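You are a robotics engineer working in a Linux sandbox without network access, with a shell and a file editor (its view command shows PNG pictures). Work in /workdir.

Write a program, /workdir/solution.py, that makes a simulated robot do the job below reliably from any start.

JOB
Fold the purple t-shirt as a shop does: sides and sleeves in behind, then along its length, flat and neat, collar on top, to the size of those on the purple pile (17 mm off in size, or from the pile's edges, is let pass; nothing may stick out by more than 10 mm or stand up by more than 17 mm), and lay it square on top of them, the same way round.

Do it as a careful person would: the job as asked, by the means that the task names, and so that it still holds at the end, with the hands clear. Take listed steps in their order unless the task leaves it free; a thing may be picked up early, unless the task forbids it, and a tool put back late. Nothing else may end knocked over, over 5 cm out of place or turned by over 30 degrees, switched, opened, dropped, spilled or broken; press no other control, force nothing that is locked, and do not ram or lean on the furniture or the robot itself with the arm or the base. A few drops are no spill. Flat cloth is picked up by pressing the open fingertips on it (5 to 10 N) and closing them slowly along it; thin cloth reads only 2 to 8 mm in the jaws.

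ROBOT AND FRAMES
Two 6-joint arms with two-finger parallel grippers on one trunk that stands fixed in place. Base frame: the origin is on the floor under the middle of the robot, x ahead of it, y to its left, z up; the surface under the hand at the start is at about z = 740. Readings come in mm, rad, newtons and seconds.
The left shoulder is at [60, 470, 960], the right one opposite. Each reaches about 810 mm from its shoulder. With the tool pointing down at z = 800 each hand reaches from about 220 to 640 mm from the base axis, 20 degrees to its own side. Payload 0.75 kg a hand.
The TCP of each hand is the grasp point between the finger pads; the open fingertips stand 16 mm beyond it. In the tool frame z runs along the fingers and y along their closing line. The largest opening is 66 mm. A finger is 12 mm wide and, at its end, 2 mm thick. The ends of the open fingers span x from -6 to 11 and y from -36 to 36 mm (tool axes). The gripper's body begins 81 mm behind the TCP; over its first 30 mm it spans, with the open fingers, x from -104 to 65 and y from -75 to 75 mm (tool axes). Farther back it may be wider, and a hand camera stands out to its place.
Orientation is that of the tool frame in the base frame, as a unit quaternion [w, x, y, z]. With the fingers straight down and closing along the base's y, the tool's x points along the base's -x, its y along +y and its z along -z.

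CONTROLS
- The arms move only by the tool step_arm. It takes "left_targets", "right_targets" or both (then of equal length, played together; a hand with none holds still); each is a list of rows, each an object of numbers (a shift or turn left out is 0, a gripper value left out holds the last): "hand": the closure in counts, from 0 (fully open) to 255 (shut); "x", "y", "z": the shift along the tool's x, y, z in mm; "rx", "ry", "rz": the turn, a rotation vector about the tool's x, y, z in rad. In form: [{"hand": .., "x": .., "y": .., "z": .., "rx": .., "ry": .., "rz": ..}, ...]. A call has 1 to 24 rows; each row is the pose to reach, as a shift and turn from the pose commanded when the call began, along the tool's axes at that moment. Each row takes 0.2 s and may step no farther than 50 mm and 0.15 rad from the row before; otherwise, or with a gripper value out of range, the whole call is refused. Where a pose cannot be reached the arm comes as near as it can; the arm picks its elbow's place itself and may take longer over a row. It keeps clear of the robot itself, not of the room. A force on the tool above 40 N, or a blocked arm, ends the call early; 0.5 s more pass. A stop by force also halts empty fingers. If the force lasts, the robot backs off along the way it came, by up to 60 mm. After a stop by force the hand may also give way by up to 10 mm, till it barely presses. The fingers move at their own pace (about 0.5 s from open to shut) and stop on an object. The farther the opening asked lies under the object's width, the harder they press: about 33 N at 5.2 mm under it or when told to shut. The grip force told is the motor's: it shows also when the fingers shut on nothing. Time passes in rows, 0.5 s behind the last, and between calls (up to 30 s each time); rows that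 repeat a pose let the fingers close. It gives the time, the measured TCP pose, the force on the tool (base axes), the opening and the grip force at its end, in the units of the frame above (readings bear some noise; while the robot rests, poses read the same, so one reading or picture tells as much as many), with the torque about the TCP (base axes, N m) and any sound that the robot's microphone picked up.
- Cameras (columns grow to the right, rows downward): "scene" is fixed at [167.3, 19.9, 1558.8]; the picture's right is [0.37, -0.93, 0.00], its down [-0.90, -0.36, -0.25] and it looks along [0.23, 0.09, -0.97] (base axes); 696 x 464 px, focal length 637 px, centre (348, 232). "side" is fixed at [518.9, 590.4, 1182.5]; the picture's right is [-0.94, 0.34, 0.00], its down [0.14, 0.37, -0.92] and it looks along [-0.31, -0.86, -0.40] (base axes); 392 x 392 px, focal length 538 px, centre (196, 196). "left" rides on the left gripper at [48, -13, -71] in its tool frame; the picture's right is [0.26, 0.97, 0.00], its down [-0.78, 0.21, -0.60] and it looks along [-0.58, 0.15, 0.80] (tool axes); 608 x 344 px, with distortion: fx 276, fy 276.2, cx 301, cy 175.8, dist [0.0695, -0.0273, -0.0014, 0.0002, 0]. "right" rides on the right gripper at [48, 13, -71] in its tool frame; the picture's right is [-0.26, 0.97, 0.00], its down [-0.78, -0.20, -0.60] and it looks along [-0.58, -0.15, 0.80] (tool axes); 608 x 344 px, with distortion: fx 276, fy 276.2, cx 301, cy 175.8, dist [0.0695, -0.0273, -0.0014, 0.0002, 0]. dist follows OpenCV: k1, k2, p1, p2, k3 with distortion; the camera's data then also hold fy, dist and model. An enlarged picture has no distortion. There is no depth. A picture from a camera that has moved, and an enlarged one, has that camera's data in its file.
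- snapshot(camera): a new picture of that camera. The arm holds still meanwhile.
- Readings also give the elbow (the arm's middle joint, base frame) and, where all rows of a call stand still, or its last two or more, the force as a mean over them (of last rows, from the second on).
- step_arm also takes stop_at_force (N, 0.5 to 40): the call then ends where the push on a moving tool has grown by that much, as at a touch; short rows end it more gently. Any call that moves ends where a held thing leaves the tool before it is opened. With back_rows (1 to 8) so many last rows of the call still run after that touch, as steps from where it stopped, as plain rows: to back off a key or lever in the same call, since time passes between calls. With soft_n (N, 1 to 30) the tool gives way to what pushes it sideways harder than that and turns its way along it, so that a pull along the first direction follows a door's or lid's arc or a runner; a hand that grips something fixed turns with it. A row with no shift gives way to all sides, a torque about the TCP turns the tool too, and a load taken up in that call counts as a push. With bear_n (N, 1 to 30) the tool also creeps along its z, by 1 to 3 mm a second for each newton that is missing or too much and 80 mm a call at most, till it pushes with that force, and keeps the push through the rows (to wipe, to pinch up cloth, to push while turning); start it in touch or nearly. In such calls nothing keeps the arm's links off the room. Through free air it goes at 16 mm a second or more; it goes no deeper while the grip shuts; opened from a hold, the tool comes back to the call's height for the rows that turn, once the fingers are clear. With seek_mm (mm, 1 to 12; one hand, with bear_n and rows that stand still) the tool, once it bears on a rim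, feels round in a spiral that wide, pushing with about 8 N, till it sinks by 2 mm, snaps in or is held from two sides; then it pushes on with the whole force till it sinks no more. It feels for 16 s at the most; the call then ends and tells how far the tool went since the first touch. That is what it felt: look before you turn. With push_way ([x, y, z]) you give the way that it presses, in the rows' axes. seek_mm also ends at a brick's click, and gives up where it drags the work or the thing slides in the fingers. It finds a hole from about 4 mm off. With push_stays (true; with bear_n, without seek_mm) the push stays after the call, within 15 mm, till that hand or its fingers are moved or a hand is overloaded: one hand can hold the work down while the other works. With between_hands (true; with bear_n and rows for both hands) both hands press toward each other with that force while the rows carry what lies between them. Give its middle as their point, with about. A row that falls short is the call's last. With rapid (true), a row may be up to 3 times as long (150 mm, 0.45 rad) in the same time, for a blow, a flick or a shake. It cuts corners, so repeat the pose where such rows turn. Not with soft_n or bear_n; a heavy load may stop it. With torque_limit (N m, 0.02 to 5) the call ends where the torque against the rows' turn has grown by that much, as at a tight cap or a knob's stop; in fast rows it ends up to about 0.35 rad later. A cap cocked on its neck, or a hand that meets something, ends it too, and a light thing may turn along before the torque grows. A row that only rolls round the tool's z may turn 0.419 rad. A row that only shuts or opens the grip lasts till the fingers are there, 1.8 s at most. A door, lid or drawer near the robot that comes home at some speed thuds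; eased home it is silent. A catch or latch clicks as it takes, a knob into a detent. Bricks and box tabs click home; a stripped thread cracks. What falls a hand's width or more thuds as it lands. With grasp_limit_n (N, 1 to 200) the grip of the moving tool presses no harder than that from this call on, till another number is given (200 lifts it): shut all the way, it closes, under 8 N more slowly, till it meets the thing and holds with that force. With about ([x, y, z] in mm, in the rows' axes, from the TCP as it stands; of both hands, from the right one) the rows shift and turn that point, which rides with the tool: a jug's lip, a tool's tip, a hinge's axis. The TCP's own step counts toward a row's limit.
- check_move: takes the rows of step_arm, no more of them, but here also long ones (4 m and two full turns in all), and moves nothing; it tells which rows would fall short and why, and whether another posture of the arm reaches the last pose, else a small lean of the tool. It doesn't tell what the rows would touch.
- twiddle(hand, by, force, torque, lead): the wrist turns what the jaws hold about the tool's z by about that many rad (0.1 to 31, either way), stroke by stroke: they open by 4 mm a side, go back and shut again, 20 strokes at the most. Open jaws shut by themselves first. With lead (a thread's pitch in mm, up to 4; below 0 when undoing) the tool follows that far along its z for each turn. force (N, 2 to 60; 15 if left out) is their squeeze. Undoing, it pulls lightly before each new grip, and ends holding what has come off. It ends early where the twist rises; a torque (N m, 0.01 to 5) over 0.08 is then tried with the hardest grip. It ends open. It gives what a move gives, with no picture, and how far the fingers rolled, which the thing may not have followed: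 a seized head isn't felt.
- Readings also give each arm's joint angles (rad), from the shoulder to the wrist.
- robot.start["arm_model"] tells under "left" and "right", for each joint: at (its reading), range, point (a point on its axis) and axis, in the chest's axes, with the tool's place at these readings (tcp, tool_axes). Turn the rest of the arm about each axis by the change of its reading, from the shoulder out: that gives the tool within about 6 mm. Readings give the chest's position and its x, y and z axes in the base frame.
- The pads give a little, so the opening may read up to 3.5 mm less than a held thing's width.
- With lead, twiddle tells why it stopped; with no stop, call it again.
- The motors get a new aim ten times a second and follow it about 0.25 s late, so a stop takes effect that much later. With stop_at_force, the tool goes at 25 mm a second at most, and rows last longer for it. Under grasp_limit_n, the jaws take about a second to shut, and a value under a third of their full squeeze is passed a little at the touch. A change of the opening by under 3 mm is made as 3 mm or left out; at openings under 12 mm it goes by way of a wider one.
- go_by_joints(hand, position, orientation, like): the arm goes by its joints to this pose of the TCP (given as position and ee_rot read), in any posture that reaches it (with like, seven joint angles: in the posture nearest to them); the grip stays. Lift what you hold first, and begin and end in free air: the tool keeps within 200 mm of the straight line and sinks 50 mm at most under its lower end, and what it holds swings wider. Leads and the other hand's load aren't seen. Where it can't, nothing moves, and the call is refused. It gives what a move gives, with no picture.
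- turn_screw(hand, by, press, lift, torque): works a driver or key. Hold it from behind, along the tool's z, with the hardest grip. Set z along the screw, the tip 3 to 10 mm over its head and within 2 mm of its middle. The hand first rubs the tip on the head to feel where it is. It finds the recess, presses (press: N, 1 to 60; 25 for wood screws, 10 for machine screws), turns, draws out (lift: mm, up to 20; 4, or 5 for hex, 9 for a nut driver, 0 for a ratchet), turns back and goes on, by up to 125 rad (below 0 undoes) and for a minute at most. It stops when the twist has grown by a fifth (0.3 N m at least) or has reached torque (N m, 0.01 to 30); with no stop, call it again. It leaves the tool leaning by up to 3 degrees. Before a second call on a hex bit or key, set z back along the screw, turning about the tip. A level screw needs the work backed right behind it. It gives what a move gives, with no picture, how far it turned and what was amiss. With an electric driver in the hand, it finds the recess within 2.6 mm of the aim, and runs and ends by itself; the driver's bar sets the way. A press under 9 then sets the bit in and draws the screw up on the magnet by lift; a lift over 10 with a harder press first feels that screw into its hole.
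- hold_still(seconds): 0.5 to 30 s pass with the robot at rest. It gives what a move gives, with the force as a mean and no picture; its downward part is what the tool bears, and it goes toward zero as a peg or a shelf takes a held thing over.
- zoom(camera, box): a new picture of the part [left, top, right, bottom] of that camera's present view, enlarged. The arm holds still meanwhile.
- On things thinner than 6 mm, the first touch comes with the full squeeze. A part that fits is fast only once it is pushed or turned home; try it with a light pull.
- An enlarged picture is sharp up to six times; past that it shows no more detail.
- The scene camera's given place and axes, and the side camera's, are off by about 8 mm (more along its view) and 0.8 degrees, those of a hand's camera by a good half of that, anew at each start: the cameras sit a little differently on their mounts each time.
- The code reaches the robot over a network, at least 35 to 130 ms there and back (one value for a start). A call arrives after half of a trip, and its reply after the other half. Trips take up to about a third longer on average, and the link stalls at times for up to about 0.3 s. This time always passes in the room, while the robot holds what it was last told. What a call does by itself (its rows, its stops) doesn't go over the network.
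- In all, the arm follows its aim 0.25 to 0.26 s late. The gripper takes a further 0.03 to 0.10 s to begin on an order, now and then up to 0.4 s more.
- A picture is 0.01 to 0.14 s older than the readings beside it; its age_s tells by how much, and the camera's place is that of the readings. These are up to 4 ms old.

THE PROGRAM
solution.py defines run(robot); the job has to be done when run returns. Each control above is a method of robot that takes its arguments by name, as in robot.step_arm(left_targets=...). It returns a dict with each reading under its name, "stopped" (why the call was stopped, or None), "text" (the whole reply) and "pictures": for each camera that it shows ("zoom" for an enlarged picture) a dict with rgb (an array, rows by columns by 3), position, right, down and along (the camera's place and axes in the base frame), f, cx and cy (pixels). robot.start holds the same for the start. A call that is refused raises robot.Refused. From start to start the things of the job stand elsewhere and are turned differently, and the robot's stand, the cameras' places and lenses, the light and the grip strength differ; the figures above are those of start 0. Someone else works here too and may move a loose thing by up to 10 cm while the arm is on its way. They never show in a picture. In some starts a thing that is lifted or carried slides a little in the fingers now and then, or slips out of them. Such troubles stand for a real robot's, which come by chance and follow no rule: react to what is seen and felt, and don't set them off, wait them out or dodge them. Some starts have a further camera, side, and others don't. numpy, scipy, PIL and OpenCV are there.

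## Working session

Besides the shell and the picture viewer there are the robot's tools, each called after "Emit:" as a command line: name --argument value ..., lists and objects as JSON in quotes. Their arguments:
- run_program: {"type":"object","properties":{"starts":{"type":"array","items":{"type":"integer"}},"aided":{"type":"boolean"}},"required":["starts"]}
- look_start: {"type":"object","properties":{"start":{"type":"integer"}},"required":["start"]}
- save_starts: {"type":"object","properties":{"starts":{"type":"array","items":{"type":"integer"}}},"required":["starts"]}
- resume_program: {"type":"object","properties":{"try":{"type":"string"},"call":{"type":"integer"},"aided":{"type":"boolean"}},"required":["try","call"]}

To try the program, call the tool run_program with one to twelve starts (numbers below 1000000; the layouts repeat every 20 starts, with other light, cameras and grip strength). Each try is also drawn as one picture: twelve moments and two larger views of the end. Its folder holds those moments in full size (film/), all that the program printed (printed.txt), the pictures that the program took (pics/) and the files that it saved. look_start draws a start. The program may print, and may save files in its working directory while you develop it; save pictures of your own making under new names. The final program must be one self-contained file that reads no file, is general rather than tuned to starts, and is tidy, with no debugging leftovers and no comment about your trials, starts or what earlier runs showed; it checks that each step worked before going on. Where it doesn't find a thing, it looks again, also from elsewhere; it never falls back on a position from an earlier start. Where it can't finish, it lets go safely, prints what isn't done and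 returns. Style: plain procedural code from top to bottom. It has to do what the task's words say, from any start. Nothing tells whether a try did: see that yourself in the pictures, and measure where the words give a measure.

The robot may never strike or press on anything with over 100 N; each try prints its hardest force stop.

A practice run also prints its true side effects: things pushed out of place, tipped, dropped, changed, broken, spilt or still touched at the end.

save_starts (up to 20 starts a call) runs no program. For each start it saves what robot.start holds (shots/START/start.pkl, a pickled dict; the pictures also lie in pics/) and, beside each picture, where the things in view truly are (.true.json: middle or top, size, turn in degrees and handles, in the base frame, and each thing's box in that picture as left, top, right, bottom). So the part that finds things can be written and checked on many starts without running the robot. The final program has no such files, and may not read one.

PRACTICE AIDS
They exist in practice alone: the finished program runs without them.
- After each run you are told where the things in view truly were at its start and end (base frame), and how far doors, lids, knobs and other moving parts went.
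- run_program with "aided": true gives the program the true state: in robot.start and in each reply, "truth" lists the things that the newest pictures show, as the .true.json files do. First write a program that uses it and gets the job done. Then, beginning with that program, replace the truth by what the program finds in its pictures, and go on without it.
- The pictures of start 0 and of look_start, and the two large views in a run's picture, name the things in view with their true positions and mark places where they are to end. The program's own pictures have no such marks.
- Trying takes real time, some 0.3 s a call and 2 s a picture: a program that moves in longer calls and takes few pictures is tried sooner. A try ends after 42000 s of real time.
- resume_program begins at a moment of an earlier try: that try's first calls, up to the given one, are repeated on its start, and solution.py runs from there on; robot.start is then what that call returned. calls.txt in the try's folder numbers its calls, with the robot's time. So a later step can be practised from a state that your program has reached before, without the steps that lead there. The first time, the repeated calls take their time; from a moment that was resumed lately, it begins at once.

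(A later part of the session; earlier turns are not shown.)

```bash
cd /workdir/dev; cat vt.py pm.py; ls ../runs/069_start514 ../runs/069_start514/film; sed -n 110,125p ../runs/069_start514/calls.txt | cut -c1-300
```

```text
# vt.py RUN s1,s2,... [tag] : views from above, in the (final true) pile frame
from look import *
import sys,re
exec(open('p1_base.py').read())
run=int(sys.argv[1]); ims=[]; tag=sys.argv[3] if len(sys.argv)>3 else 'after'
for s in map(int,sys.argv[2].split(',')):
    L=load(run,s); T=[t for x in L[::-1] for t in x[1].get('truth',[])]
    p=[t for t in T if t['name'].startswith('folded') and t['centre'][2]>760][0]; c=np.r_[p['centre'][:2],p['yaw']+90]
    t=[t for t in T if t['name']=='purple t-shirt'][0]; I=lambda a:np.round(to_frame(c,np.array(a)[...,:2])).astype(int).tolist()
    print(s,'own',I(t['own_corners']),'neck',I(t['neck']),'top',t['top_z'],'c',I(t['centre']),t['centre'][2],'corners',I(t['corners']))
    P=pics(L,tag,'left')
    if not P: continue
    im=bright(top(P[-1],c[0]-190,c[0]+190,c[1]-190,c[1]+190,1.2,797))
    M=cv2.getRotationMatrix2D((228,228),-c[2],1); ims.append(lab(cv2.warpAffine(im,M,(456,456))[43:413,43:413],s))
mont(ims,'../pics/m.png',370,4)
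# pm.py RUN : how the pile's top shirt moved, per call
from look import *
import sys,glob,re
exec(open('p1_base.py').read())
run=int(sys.argv[1])
for d in sorted(glob.glob(f'../runs/{run:03d}_start*')):
    s=int(d.split('start')[1]); L=load(run,s); first=None; last=None; out=[]
    for k,x in enumerate(L):
        for t in x[1].get('truth',[]) or []:
            if t['name'].startswith('folded') and t['centre'][2]>760:
                c=np.r_[t['centre'][:2],t['yaw']+90]
                if first is None: first=last=c
                if np.abs(c-last).max()>1.5:
                    out.append((k,x[0],np.r_[to_frame(first,c[:2]),c[2]-first[2]].round().tolist())); last=c
    T=[t for x in L[::-1] for t in x[1].get('truth',[])]
    t=[t for t in T if t['name']=='purple t-shirt'][0]
    C=to_frame(first,np.array(t['corners'])[:,:2]); C=C[np.argsort(np.arctan2(C[:,1],C[:,0]))]
    rot=np.mean([bearing(C[1]-C[0]),bearing(C[2]-C[3]),bearing(C[3]-C[0])-90,bearing(C[2]-C[1])-90])
    print(s,first.round(),'shirt mid',C.mean(0).round(),'rot',round(rot,1),out)
../runs/069_start514:
calls.txt
film
film.png
log.pkl
out.txt
pics
printed.txt
solution.py

../runs/069_start514/film:
00_0s.png
01_23s.png
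02_33s.png
03_54s.png
04_69s.png
05_83s.png
06_95s.png
07_119s.png
08_142s.png
09_174s.png
10_194s.png
11_214s.png
110 132.5 s snapshot
111 136.0 s step_arm
112 137.4 s step_arm
113 141.6 s step_arm
114 142.4 s step_arm
115 142.4 s snapshot
116 144.2 s step_arm
117 147.0 s step_arm
118 147.1 s snapshot
119 147.3 s snapshot
120 151.3 s step_arm
121 152.1 s step_arm
122 153.5 s step_arm
123 155.9 s step_arm
124 156.7 s step_arm
125 159.3 s step_arm
```

```bash
cd /workdir/dev; python3 vt.py 69 513,514,515,517,518,521,510,511,523,502,505,424 after
```

```text
513 own [[95, 60], [81, -29], [56, 40], [34, -60]] neck [113, -1] top 810.0 c [-2, -7] 793.0 corners [[-93, 79], [-103, -92], [103, -101], [105, 87]]
514 own [[22, -159], [-26, -215], [-2, -145], [-68, -209]] neck [10, -197] top 814.0 c [-76, -148] 777.0 corners [[64, -128], [-109, -23], [-204, -158], [-43, -281]]
515 own [[74, 43], [51, -19], [49, 38], [39, -42]] neck [110, -2] top 815.0 c [-9, -1] 793.0 corners [[104, 94], [-106, 93], [-116, -83], [91, -103]]
517 own [[85, 102], [73, 16], [46, 74], [26, -19]] neck [104, 39] top 820.0 c [-10, 34] 791.0 corners [[96, 125], [-102, 118], [-108, -40], [87, -65]]
518 own [[76, 40], [83, -31], [50, 26], [41, -58]] neck [109, 8] top 810.0 c [-7, -6] 792.0 corners [[99, 96], [-114, 77], [-100, -97], [96, -103]]
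521 own [[81, 41], [68, -22], [53, 38], [37, -51]] neck [111, 6] top 813.0 c [-6, -3] 792.0 corners [[103, 96], [-106, 77], [-104, -90], [98, -102]]
510 own [[83, 39], [50, -37], [59, 51], [46, -58]] neck [116, -10] top 812.0 c [-5, -8] 792.0 corners [[103, 88], [-104, 80], [-114, -81], [108, -99]]
511 own [[82, 67], [65, -19], [45, 43], [37, -59]] neck [107, 0] top 815.0 c [-10, -8] 793.0 corners [[91, 96], [-112, 64], [-103, -98], [98, -100]]
523 own [[76, 11], [44, -27], [58, 41], [28, -56]] neck [108, -3] top 810.0 c [-8, -7] 793.0 corners [[-112, 71], [-114, -81], [103, -91], [105, 76]]
502 own [[81, 49], [57, -34], [41, 46], [30, -61]] neck [102, 13] top 814.0 c [-13, -4] 793.0 corners [[93, 94], [-117, 76], [-114, -85], [92, -90]]
505 own [[74, 40], [67, -19], [49, 37], [50, -41]] neck [111, 17] top 811.0 c [-6, 3] 792.0 corners [[-107, 88], [-103, -82], [101, -91], [96, 112]]
424 own [[80, 52], [68, -49], [51, 28], [32, -50]] neck [97, 1] top 813.0 c [-9, -7] 794.0 corners [[83, 98], [-107, 79], [-106, -89], [91, -104]]
```

View /workdir/pics/m.png

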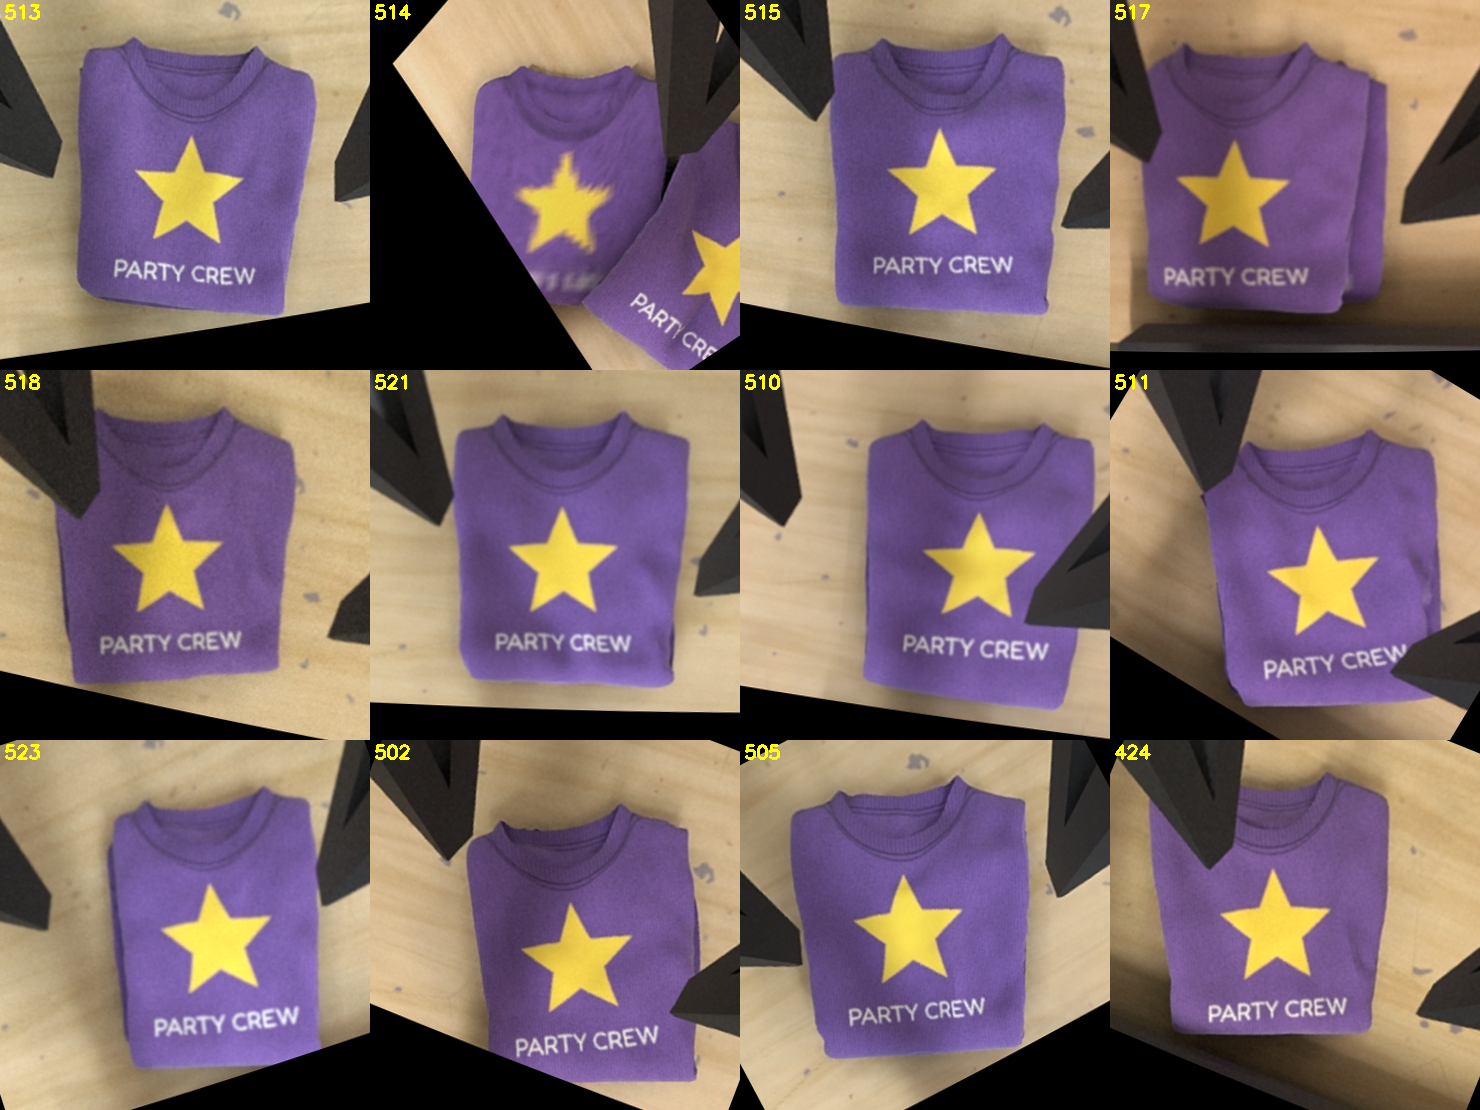

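View /workdir/runs/069_start514/film.png

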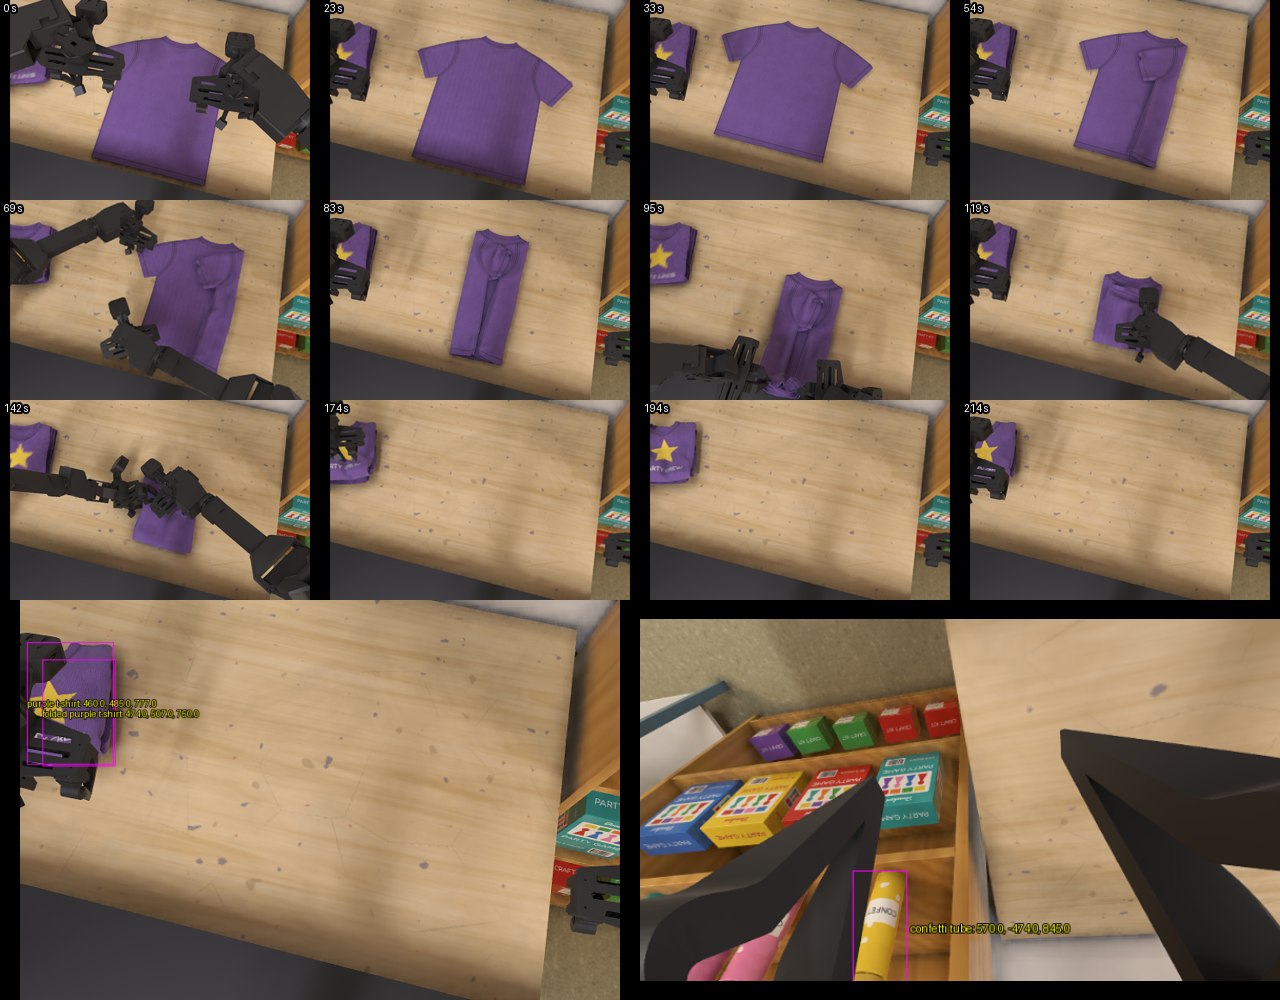

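```bash
cd /workdir/dev; cat t8.sh r8.py mkr.sh vr.py; python3 pm.py 39; python3 pm.py 55; python3 pm.py 58; sed -n 112,122p ../runs/069_start517/calls.txt
```

```text
#!/bin/bash
# t8.sh START CALL 'ways expression in h (half), g (hanging), l (low)' [more]
cd /workdir/dev
echo "VARIANTS = {'r': dict(ways=lambda h, g, l: $3, $4)}" > /tmp/var.py
[ -f /tmp/state_$1.py ] || python3 st.py ${RUN:-58} $1 $2 > /tmp/state_$1.py
cat p[1-6]_*.py /tmp/state_$1.py insp.py r8.py keys.py /tmp/var.py dbg.py > ../solution.py; python3 -m py_compile ../solution.py; date


def run(robot):
    pile, packet, size, held = restore(robot)
    side, hand = 1, 'left'
    f = np.array(PILES[VAR['start'] % 20], float)
    def show(tag):
        p = [x for x in robot.truth if x['name'].startswith('folded') and x['centre'][2] > 760]
        t = [t for t in robot.truth if t['name'] == 'purple t-shirt'][0]
        I = lambda a: np.round(to_frame(f, np.array(a)[..., :2])).astype(int).tolist()
        print(tag, 'pile', *[(I(q['centre']), q['centre'][2], q['yaw'] + 90 - f[2]) for q in p], 'tip', I(tip_of('left')), round(tip_of('left')[2]), 'c', I(t['centre']), t['centre'][2], 'neck', I(t['neck']), 'own', I(t['own_corners']), 'corners', I(t['corners']), 'top', t['top_z'])
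    hanging, half = abs(held[1]) + size[1] / 2, size[1] / 2
    def way(across, height, tilt, rows=1):
        tip = np.r_[to_base(pile, [held[0], side * across]), PILE_TOP + height]
        while stretch(hand, tip, page_axes(pile[2], tilt, side)) > 571 and abs(tilt) > 2:
            tilt -= np.sign(tilt)
        return {hand: aim_for(hand, tip, page_axes(pile[2], tilt, side)), "rows": rows}
    low = hanging - (PILE_TOP - TABLE) - 16
    W = V('ways', None)(half, hanging, low)
    ways = [{hand: ([*(tip_of(hand)[:2] + [0, 40 * side]), TABLE + 78], page_axes(packet[2], -50, side))},
            way(-half - 42, 66, -52, 3), way(-32, hanging - 8, -52), way(half + 15, 84, -38, 2), *[way(*w) for w in W],
            way(half - hanging + 14, 46, 64), way(half - hanging, 24, 62)]
    t0 = NOW['time']
    if V('cut', 0):
        k = 0
        for cut in V('cut', 0):
            move(robot, *ways[k:cut], step=140, rapid=True); k = cut
            mark(robot, 'v', 'left', scene=False); show(cut)
        ways = ways[k:]
    move(robot, *ways, step=140, rapid=True); print('turn took', NOW['time'] - t0)
    end = np.r_[to_base(pile, held * [1, -1]), PILE_TOP + 24]
    make_up(robot, {hand: aim_for(hand, end, AIM[hand][1])[0]}, (1, 1, 1), tolerance=3.5)
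    show('laid')
    draw_out(robot, hand)
    show('out')
    inspect(robot, pile, 'after')
    show('end')
#!/bin/bash
# mkr.sh RUN START CALL runfile
cd /workdir/dev
python3 st.py $1 $2 $3 > /tmp/state.py
cat p[1-6]_*.py /tmp/state.py insp.py $4 keys.py var.py dbg.py > ../solution.py; python3 -m py_compile ../solution.py; date
from look import *
import sys
exec(open('p1_base.py').read())
exec([l for l in open('dbg.py') if l.startswith('PILES')][0])
s=int(sys.argv[1]); ims=[]; c=np.array(PILES[s%20],float)
for run in map(int,sys.argv[2].split(',')):
    L=load(run,s); im=bright(top(pics(L,'after','left')[-1],c[0]-190,c[0]+190,c[1]-190,c[1]+190,1.2,797))
    M=cv2.getRotationMatrix2D((228,228),-c[2],1); ims.append(lab(cv2.warpAffine(im,M,(456,456))[43:413,43:413],run))
mont(ims,'../pics/m.png',370,min(4,len(ims)))
200 [380. 494.  31.] shirt mid [-5.  4.] rot -2.7 [(117, 'move', [1.0, -3.0, 1.0])]
202 [455. 488.  21.] shirt mid [-6.  3.] rot -2.0 [(115, 'move', [2.0, 16.0, -9.0])]
203 [357. 418. -18.] shirt mid [-9. -7.] rot -2.1 [(123, 'move', [-11.0, 95.0, 12.0])]
204 [319. 380.  22.] shirt mid [-4. -9.] rot 0.3 [(125, 'move', [0.0, -2.0, 1.0])]
206 [321. 401.  -4.] shirt mid [ -3. -16.] rot -6.1 [(115, 'move', [-24.0, 74.0, 24.0]), (132, 'move', [-22.0, 76.0, 21.0])]
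207 [378. 486.  19.] shirt mid [-3. -7.] rot 3.1 []
208 [398. 431.  -3.] shirt mid [  80. -481.] rot -86.4 []
209 [361. 522.  15.] shirt mid [-3.  0.] rot -1.3 []
211 [330. 419.  31.] shirt mid [0. 9.] rot -5.2 []
213 [389. 455.  -8.] shirt mid [-0. -4.] rot -0.2 []
215 [385. 490.  10.] shirt mid [-5. -2.] rot -3.1 []
217 [306. 505.  -5.] shirt mid [ -8. -15.] rot 1.1 [(117, 'move', [-17.0, 61.0, 19.0])]
402 [455. 488.  21.] shirt mid [-10. -28.] rot -2.5 []
403 [357. 418. -18.] shirt mid [-11.   3.] rot -5.5 []
406 [321. 401.  -4.] shirt mid [-10.  -6.] rot 1.3 []
409 [361. 522.  15.] shirt mid [-2. -4.] rot -2.2 []
412 [360. 439. -17.] shirt mid [-4. -0.] rot 0.9 []
413 [389. 455.  -8.] shirt mid [3. 2.] rot -0.9 [(115, 'move', [0.0, -2.0, -1.0])]
414 [461. 506.  18.] shirt mid [-0.  3.] rot 1.6 []
415 [385. 490.  10.] shirt mid [12. -2.] rot -1.8 []
416 [376. 406.  18.] shirt mid [-6. -3.] rot 1.3 []
417 [306. 505.  -5.] shirt mid [-13. -85.] rot -9.0 []
418 [463. 511.  11.] shirt mid [-9. -5.] rot 2.5 [(118, 'move', [4.0, -17.0, 5.0])]
419 [457. 440.  15.] shirt mid [-9.  4.] rot -0.7 []
303 [357. 418. -18.] shirt mid [-3.  0.] rot -6.9 []
309 [361. 522.  15.] shirt mid [-13.  -6.] rot 2.2 []
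402 [455. 488.  21.] shirt mid [-8. -3.] rot -2.5 []
413 [389. 455.  -8.] shirt mid [-5. -4.] rot 1.2 []
415 [385. 490.  10.] shirt mid [-6. -4.] rot 2.0 [(120, 'move', [0.0, -3.0, 1.0])]
417 [306. 505.  -5.] shirt mid [-10.   2.] rot -0.2 []
418 [463. 511.  11.] shirt mid [-12.  -6.] rot 4.1 [(119, 'move', [2.0, -15.0, 4.0])]
419 [457. 440.  15.] shirt mid [-8.  1.] rot -0.4 []
421 [449. 488.   2.] shirt mid [-7. -2.] rot -2.3 [(117, 'move', [4.0, -10.0, 5.0])]
424 [319. 380.  22.] shirt mid [-6. -4.] rot 2.1 []
425 [416. 475. -28.] shirt mid [-5. -2.] rot -4.8 []
427 [378. 486.  19.] shirt mid [-12.  -5.] rot -0.1 []
112 141.9 s step_arm
113 142.0 s snapshot
114 143.8 s step_arm
115 146.6 s step_arm
116 146.7 s snapshot
117 146.8 s snapshot
118 150.9 s step_arm
119 151.7 s step_arm
120 153.1 s step_arm
121 155.5 s step_arm
122 156.4 s step_arm
```

```bash
cd /workdir/dev; cat p1_base.py p2*.py
```

```text
"""Folds the purple t-shirt as a shop does and lays it on the purple pile.

The shirt lies back up. Both hands fold its sides in and its hem to the collar; then one hand scoops it up
and turns it over onto the pile. Lengths are in mm and angles in degrees, in the base frame unless a frame is named.
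"""
import cv2
import numpy as np
from scipy.optimize import least_squares
from scipy.spatial import cKDTree
from scipy.spatial.transform import Rotation as Rot

HANDS = ("left", "right")
SHOULDER = {"left": np.array([60.0, 470, 960]), "right": np.array([60.0, -470, 960])}
SIGN = {"left": 1, "right": -1}
TABLE = 741.0
TIP = 16.0      # the fingertips stand this far beyond the TCP
WRIST = 216.0   # the wrist joint lies this far behind the fingertips

# Half outline of the shirt in its own frame: x from the hem to the collar, y from its middle.
HALF_SHIRT = np.array([(0, 166.5), (264, 166.5), (249, 204.5), (338, 260.5), (346, 252), (396, 172),
                       (439, 66), (450.5, 53), (440.5, 37.5), (434, 10), (434, 0)], float)
SHIRT = np.vstack([HALF_SHIRT, (HALF_SHIRT[::-1] * [1, -1])[1:]])
HEM_CORNER, SLEEVE_CORNER = HALF_SHIRT[0], HALF_SHIRT[3]
SHOULDER_X, COLLAR_X = 429.0, 448.0
PURPLE = np.array([114.0, 86, 142])


class Failed(Exception):
    """A step that could not be done."""


# ---------------------------------------------------------------- plane geometry

def unit(azimuth):
    return np.array([np.cos(np.radians(azimuth)), np.sin(np.radians(azimuth))])


def bearing(v):
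    return np.degrees(np.arctan2(v[1], v[0]))


def to_base(frame, points):
    """Points of a plane frame (x, y, degrees) in the base frame."""
    return np.asarray(points, float) @ np.array([unit(frame[2]), unit(frame[2] + 90)]) + frame[:2]


def to_frame(frame, points):
    return (np.asarray(points, float) - frame[:2]) @ np.array([unit(frame[2]), unit(frame[2] + 90)]).T


def outline_distance(points, polygon):
    """Signed distance of each point from the nearest side of a closed polygon."""
    sides = np.roll(polygon, -1, 0) - polygon
    rel = points[:, None] - polygon
    along = np.clip((rel * sides).sum(-1) / (sides * sides).sum(-1), 0, 1)
    rel = rel - along[..., None] * sides
    dist = np.linalg.norm(rel, axis=-1)
    i, k = np.arange(len(points)), dist.argmin(1)
    return dist[i, k] * np.sign(sides[k, 0] * rel[i, k, 1] - sides[k, 1] * rel[i, k, 0])


def fit_line(u, v, slope_weight=30.0):
    """Robust line v(u) as polynomial coefficients; a short stretch is taken as nearly level."""
    middle = np.median(u)
    keep = slice(None, None, max(1, len(u) // 80))
    fit = least_squares(lambda c: np.r_[c[0] * (u[keep] - middle) + c[1] - v[keep], slope_weight * c[0]],
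                        [0, np.median(v)], loss="soft_l1", f_scale=1.5, x_scale=[0.01, 1]).x
    return np.array([fit[0], fit[1] - fit[0] * middle])



# ---------------------------------------------------------------- pictures

def lens(pic):
    matrix = np.array([[pic["f"], 0, pic["cx"]], [0, pic.get("fy", pic["f"]), pic["cy"]], [0, 0, 1.0]])
    return matrix, np.array(pic.get("dist", np.zeros(5)), float)


def project(pic, points, place, axes):
    local = (np.array(points, float).reshape(-1, 3) - place) @ axes
    return cv2.projectPoints(local, np.zeros(3), np.zeros(3), *lens(pic))[0].reshape(-1, 2)


def on_plane(pic, pixels, z):
    """Where the pixels' rays meet the level plane at height z (x, y)."""
    if len(pixels) == 0:
        return np.zeros((0, 2))
    flat = cv2.undistortPoints(np.array(pixels, float).reshape(-1, 1, 2), *lens(pic)).reshape(-1, 2)
    rays, place = np.c_[flat, np.ones(len(flat))] @ pic["axes"].T, pic["place"]
    return place[:2] + rays[:, :2] * ((z - place[2]) / np.minimum(rays[:, 2], -1e-3))[:, None]


def colour_masks(pic, darkest=40):
    """Masks of the purple cloth and of the wooden top. The cloth's colour tells the picture's colour cast."""
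    rgb = cv2.GaussianBlur(pic["rgb"], (0, 0), 0.8).astype(np.float32) + 4
    r, g, b = np.moveaxis(rgb, 2, 0)
    purple = (np.log(b / g) > 0.17) & (r > g) & (b > 45)
    if purple.sum() > 500:
        cast = np.median(rgb[purple], 0) / PURPLE
        r, g, b = np.moveaxis(rgb * cast.mean() / cast, 2, 0)
    wood = (np.log(r / b) > np.where(r > 70, 0.15, 0.3)) & (np.log(g / b) > np.where(r > 110, 0.02, 0.08))
    wood &= r > darkest
    return cv2.morphologyEx(purple.astype(np.uint8), cv2.MORPH_OPEN, np.ones((3, 3))), wood.astype(np.uint8)


def on_table_border(px, wood, shadow):
    """Those pixels that border on the table, or on a shadow so many pixels wide, and not on the picture's rim."""
    inside = np.all((px > 2) & (px < np.array(wood.shape[::-1]) - 3), axis=1)
    return px[inside & (cv2.dilate(wood, np.ones((2 * shadow + 1,) * 2))[px[:, 1], px[:, 0]] > 0)]


def edge_pixels(pic):
    """Pixels of the cloth's outline; where an arm hides it, they are left out."""
    purple, wood = colour_masks(pic)
    contours = cv2.findContours(purple, cv2.RETR_EXTERNAL, cv2.CHAIN_APPROX_NONE)[0]
    contours = [c.reshape(-1, 2) for c in contours if cv2.contourArea(c) > 150]
    return on_table_border(np.vstack(contours), wood, 3) if contours else np.zeros((0, 2))


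def edge_points(pic, z=TABLE + 1):
    return on_plane(pic, edge_pixels(pic), z)


def top_map(pic, z, cell=5.0):
    """Grid over the table: +1 cloth, -1 wood, 0 unseen. Index (i, j) lies at origin + cell * (i, j)."""
    origin = np.array([-100.0, -600.0])
    total = np.zeros((int(1100 / cell), int(1500 / cell)), np.float32)
    purple, wood = colour_masks(pic)
    pixels = np.argwhere(np.ones_like(purple))[:, ::-1]
    index = np.round((on_plane(pic, pixels, z) - origin) / cell).astype(int)
    ok = np.all((index >= 0) & (index < total.shape), axis=1)
    np.add.at(total, tuple(index[ok].T), (purple.astype(np.float32) - wood).ravel()[ok])
    return np.sign(total), origin, cell


def search_shape(pic, polygon, z, turns, around=None):
    """Coarse frame (x, y, degrees) in which the polygon covers most cloth and least wood, anywhere or near a place."""
    grid, origin, cell = top_map(pic, z)
    if around is not None:
        grid[np.linalg.norm(origin + cell * np.moveaxis(np.indices(grid.shape), 0, 2) - around, axis=2) > 260] = -1
    grid[grid < 0] = -2
    best = (-np.inf, None)
    for turn in turns:
        corners = to_base([0, 0, turn], polygon) / cell
        low = np.floor(corners.min(0))
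        stamp = np.zeros(np.ceil(corners.max(0) - low).astype(int) + 1, np.float32)
        cv2.fillPoly(stamp, [np.round(corners - low).astype(np.int32)[:, ::-1]], 1.0)
        score = cv2.matchTemplate(grid, stamp, cv2.TM_CCORR) / stamp.sum()
        at = np.unravel_index(score.argmax(), score.shape)
        if score[at] > best[0]:
            best = (score[at], np.r_[origin + cell * (at - low), turn])
    return best[1]


def fit_shape(points, polygon, frame, part=None, gates=(40, 18, 8)):
    """Refines the frame so that the polygon lies on the edge points (those in the given part of it).
    Returns the frame, or None where too little of the outline is seen."""
    guess = frame = np.array(frame, float)
    for gate in gates:
        local = to_frame(frame, points)
        near = np.abs(outline_distance(local, polygon)) < gate if len(points) else np.zeros(0, bool)
        if part is not None:
            near &= part(local)
        if near.sum() < 60:
            return None
        used = points[near][::max(1, near.sum() // 200)]
        frame = frame + least_squares(
            lambda step: np.r_[outline_distance(to_frame(frame + step, used), polygon), 0.05 * (frame + step - guess)],
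            np.zeros(3), loss="soft_l1", f_scale=2.0).x
    return frame


def corner_near(points, expected, direction, radius=45):
    """The edge point farthest along the azimuth near the expected corner; None if there is no edge."""
    points = points[np.linalg.norm(points - expected, axis=1) < radius]
    if len(points) < 10:
        return None
    reach = points @ unit(direction)
    log("corner", points[reach > reach.max() - 2].mean(0) - expected)  #D
    return points[reach > reach.max() - 2].mean(0)


def side_line(points, frame, side, span, band=(55, 135)):
    """Line |y|(x), in the frame, of the edge on that side (+1 left, -1 right) within span; None if unseen."""
    x, y = (to_frame(frame, points) * [1, side]).T
    near = (x > span[0]) & (x < span[1]) & (y > band[0]) & (y < band[1])
    return fit_line(x[near], y[near]) if near.sum() >= 25 else None


def middle_line(points, frame, span):
    """The frame moved onto the middle between the two side edges, and the half width as a line; None if unseen."""
    for band in ((55, 135), (70, 118)):
        left, right = (side_line(points, frame, side, span, band) for side in (1, -1))
        if left is None or right is None:
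            return None
        slope, offset = (left - right) / 2
        frame = np.r_[to_base(frame, [0, offset]), frame[2] + np.degrees(slope)]
    return frame, (left + right) / 2


def end_of(points, frame, span, across, percentile=50):
    """Place along the frame's x of the edge within span, judged where |y| is within across; None if unseen."""
    x, y = to_frame(frame, points).T
    near = (x > span[0]) & (x < span[1]) & (np.abs(y) >= across[0]) & (np.abs(y) < across[1])
    return np.percentile(x[near], percentile) if near.sum() >= 12 else None


def collar_of(points, frame, expected, slack=35):
    """Place along the frame's x of the collar's tips, from as much of the neck and the shoulders as is seen."""
    x, y = to_frame(frame, points).T
    tips = x + COLLAR_X - np.interp(np.abs(y), HALF_SHIRT[:4:-1, 1], HALF_SHIRT[:4:-1, 0])
    near = (np.abs(y) < 78) & (np.abs(tips - expected) < slack)
    return np.median(tips[near]) if near.sum() >= 12 else None


def shade_of(pic):
    """A measure that is low on the grippers, which are darker and greyer than the cloth and the wood."""
    rgb = cv2.GaussianBlur(pic["rgb"], (0, 0), 0.8).astype(np.float32)
    return 2 * np.ptp(rgb, axis=2) + rgb.max(2)


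def fingertip_in(pic, expected, pointing, radius=48):
    """Where the picture shows the tip of a finger that points along the azimuth; None if there is none.
    It is looked for around the expected point, at that height."""
    frame = np.r_[expected[:2], pointing]
    local = np.moveaxis(np.indices((2 * radius, 2 * radius)), 0, 2).reshape(-1, 2) - radius
    pixels = project(pic, np.c_[to_base(frame, local), np.full(len(local), expected[2])], pic["place"], pic["axes"])
    pixels = pixels.reshape(2 * radius, 2 * radius, 2).astype(np.float32)
    window = cv2.remap(shade_of(pic), pixels, None, cv2.INTER_LINEAR)
    finger, ground = np.percentile(window[:radius // 2], 12), np.percentile(window[-radius // 2:], 30)
    dark = cv2.morphologyEx((window < 0.55 * finger + 0.45 * ground).astype(np.uint8), cv2.MORPH_OPEN, np.ones((4, 4)))
    count, labels, stats, _ = cv2.connectedComponentsWithStats(dark)
    if count < 2 or finger > 0.75 * ground:
        return None
    points = np.argwhere(labels == 1 + stats[1:, 4].argmax()) - radius
    end = points[:, 0].max()
    return to_base(frame, [end, points[points[:, 0] > end - 12, 1].mean()]) if end < radius - 3 else None
```

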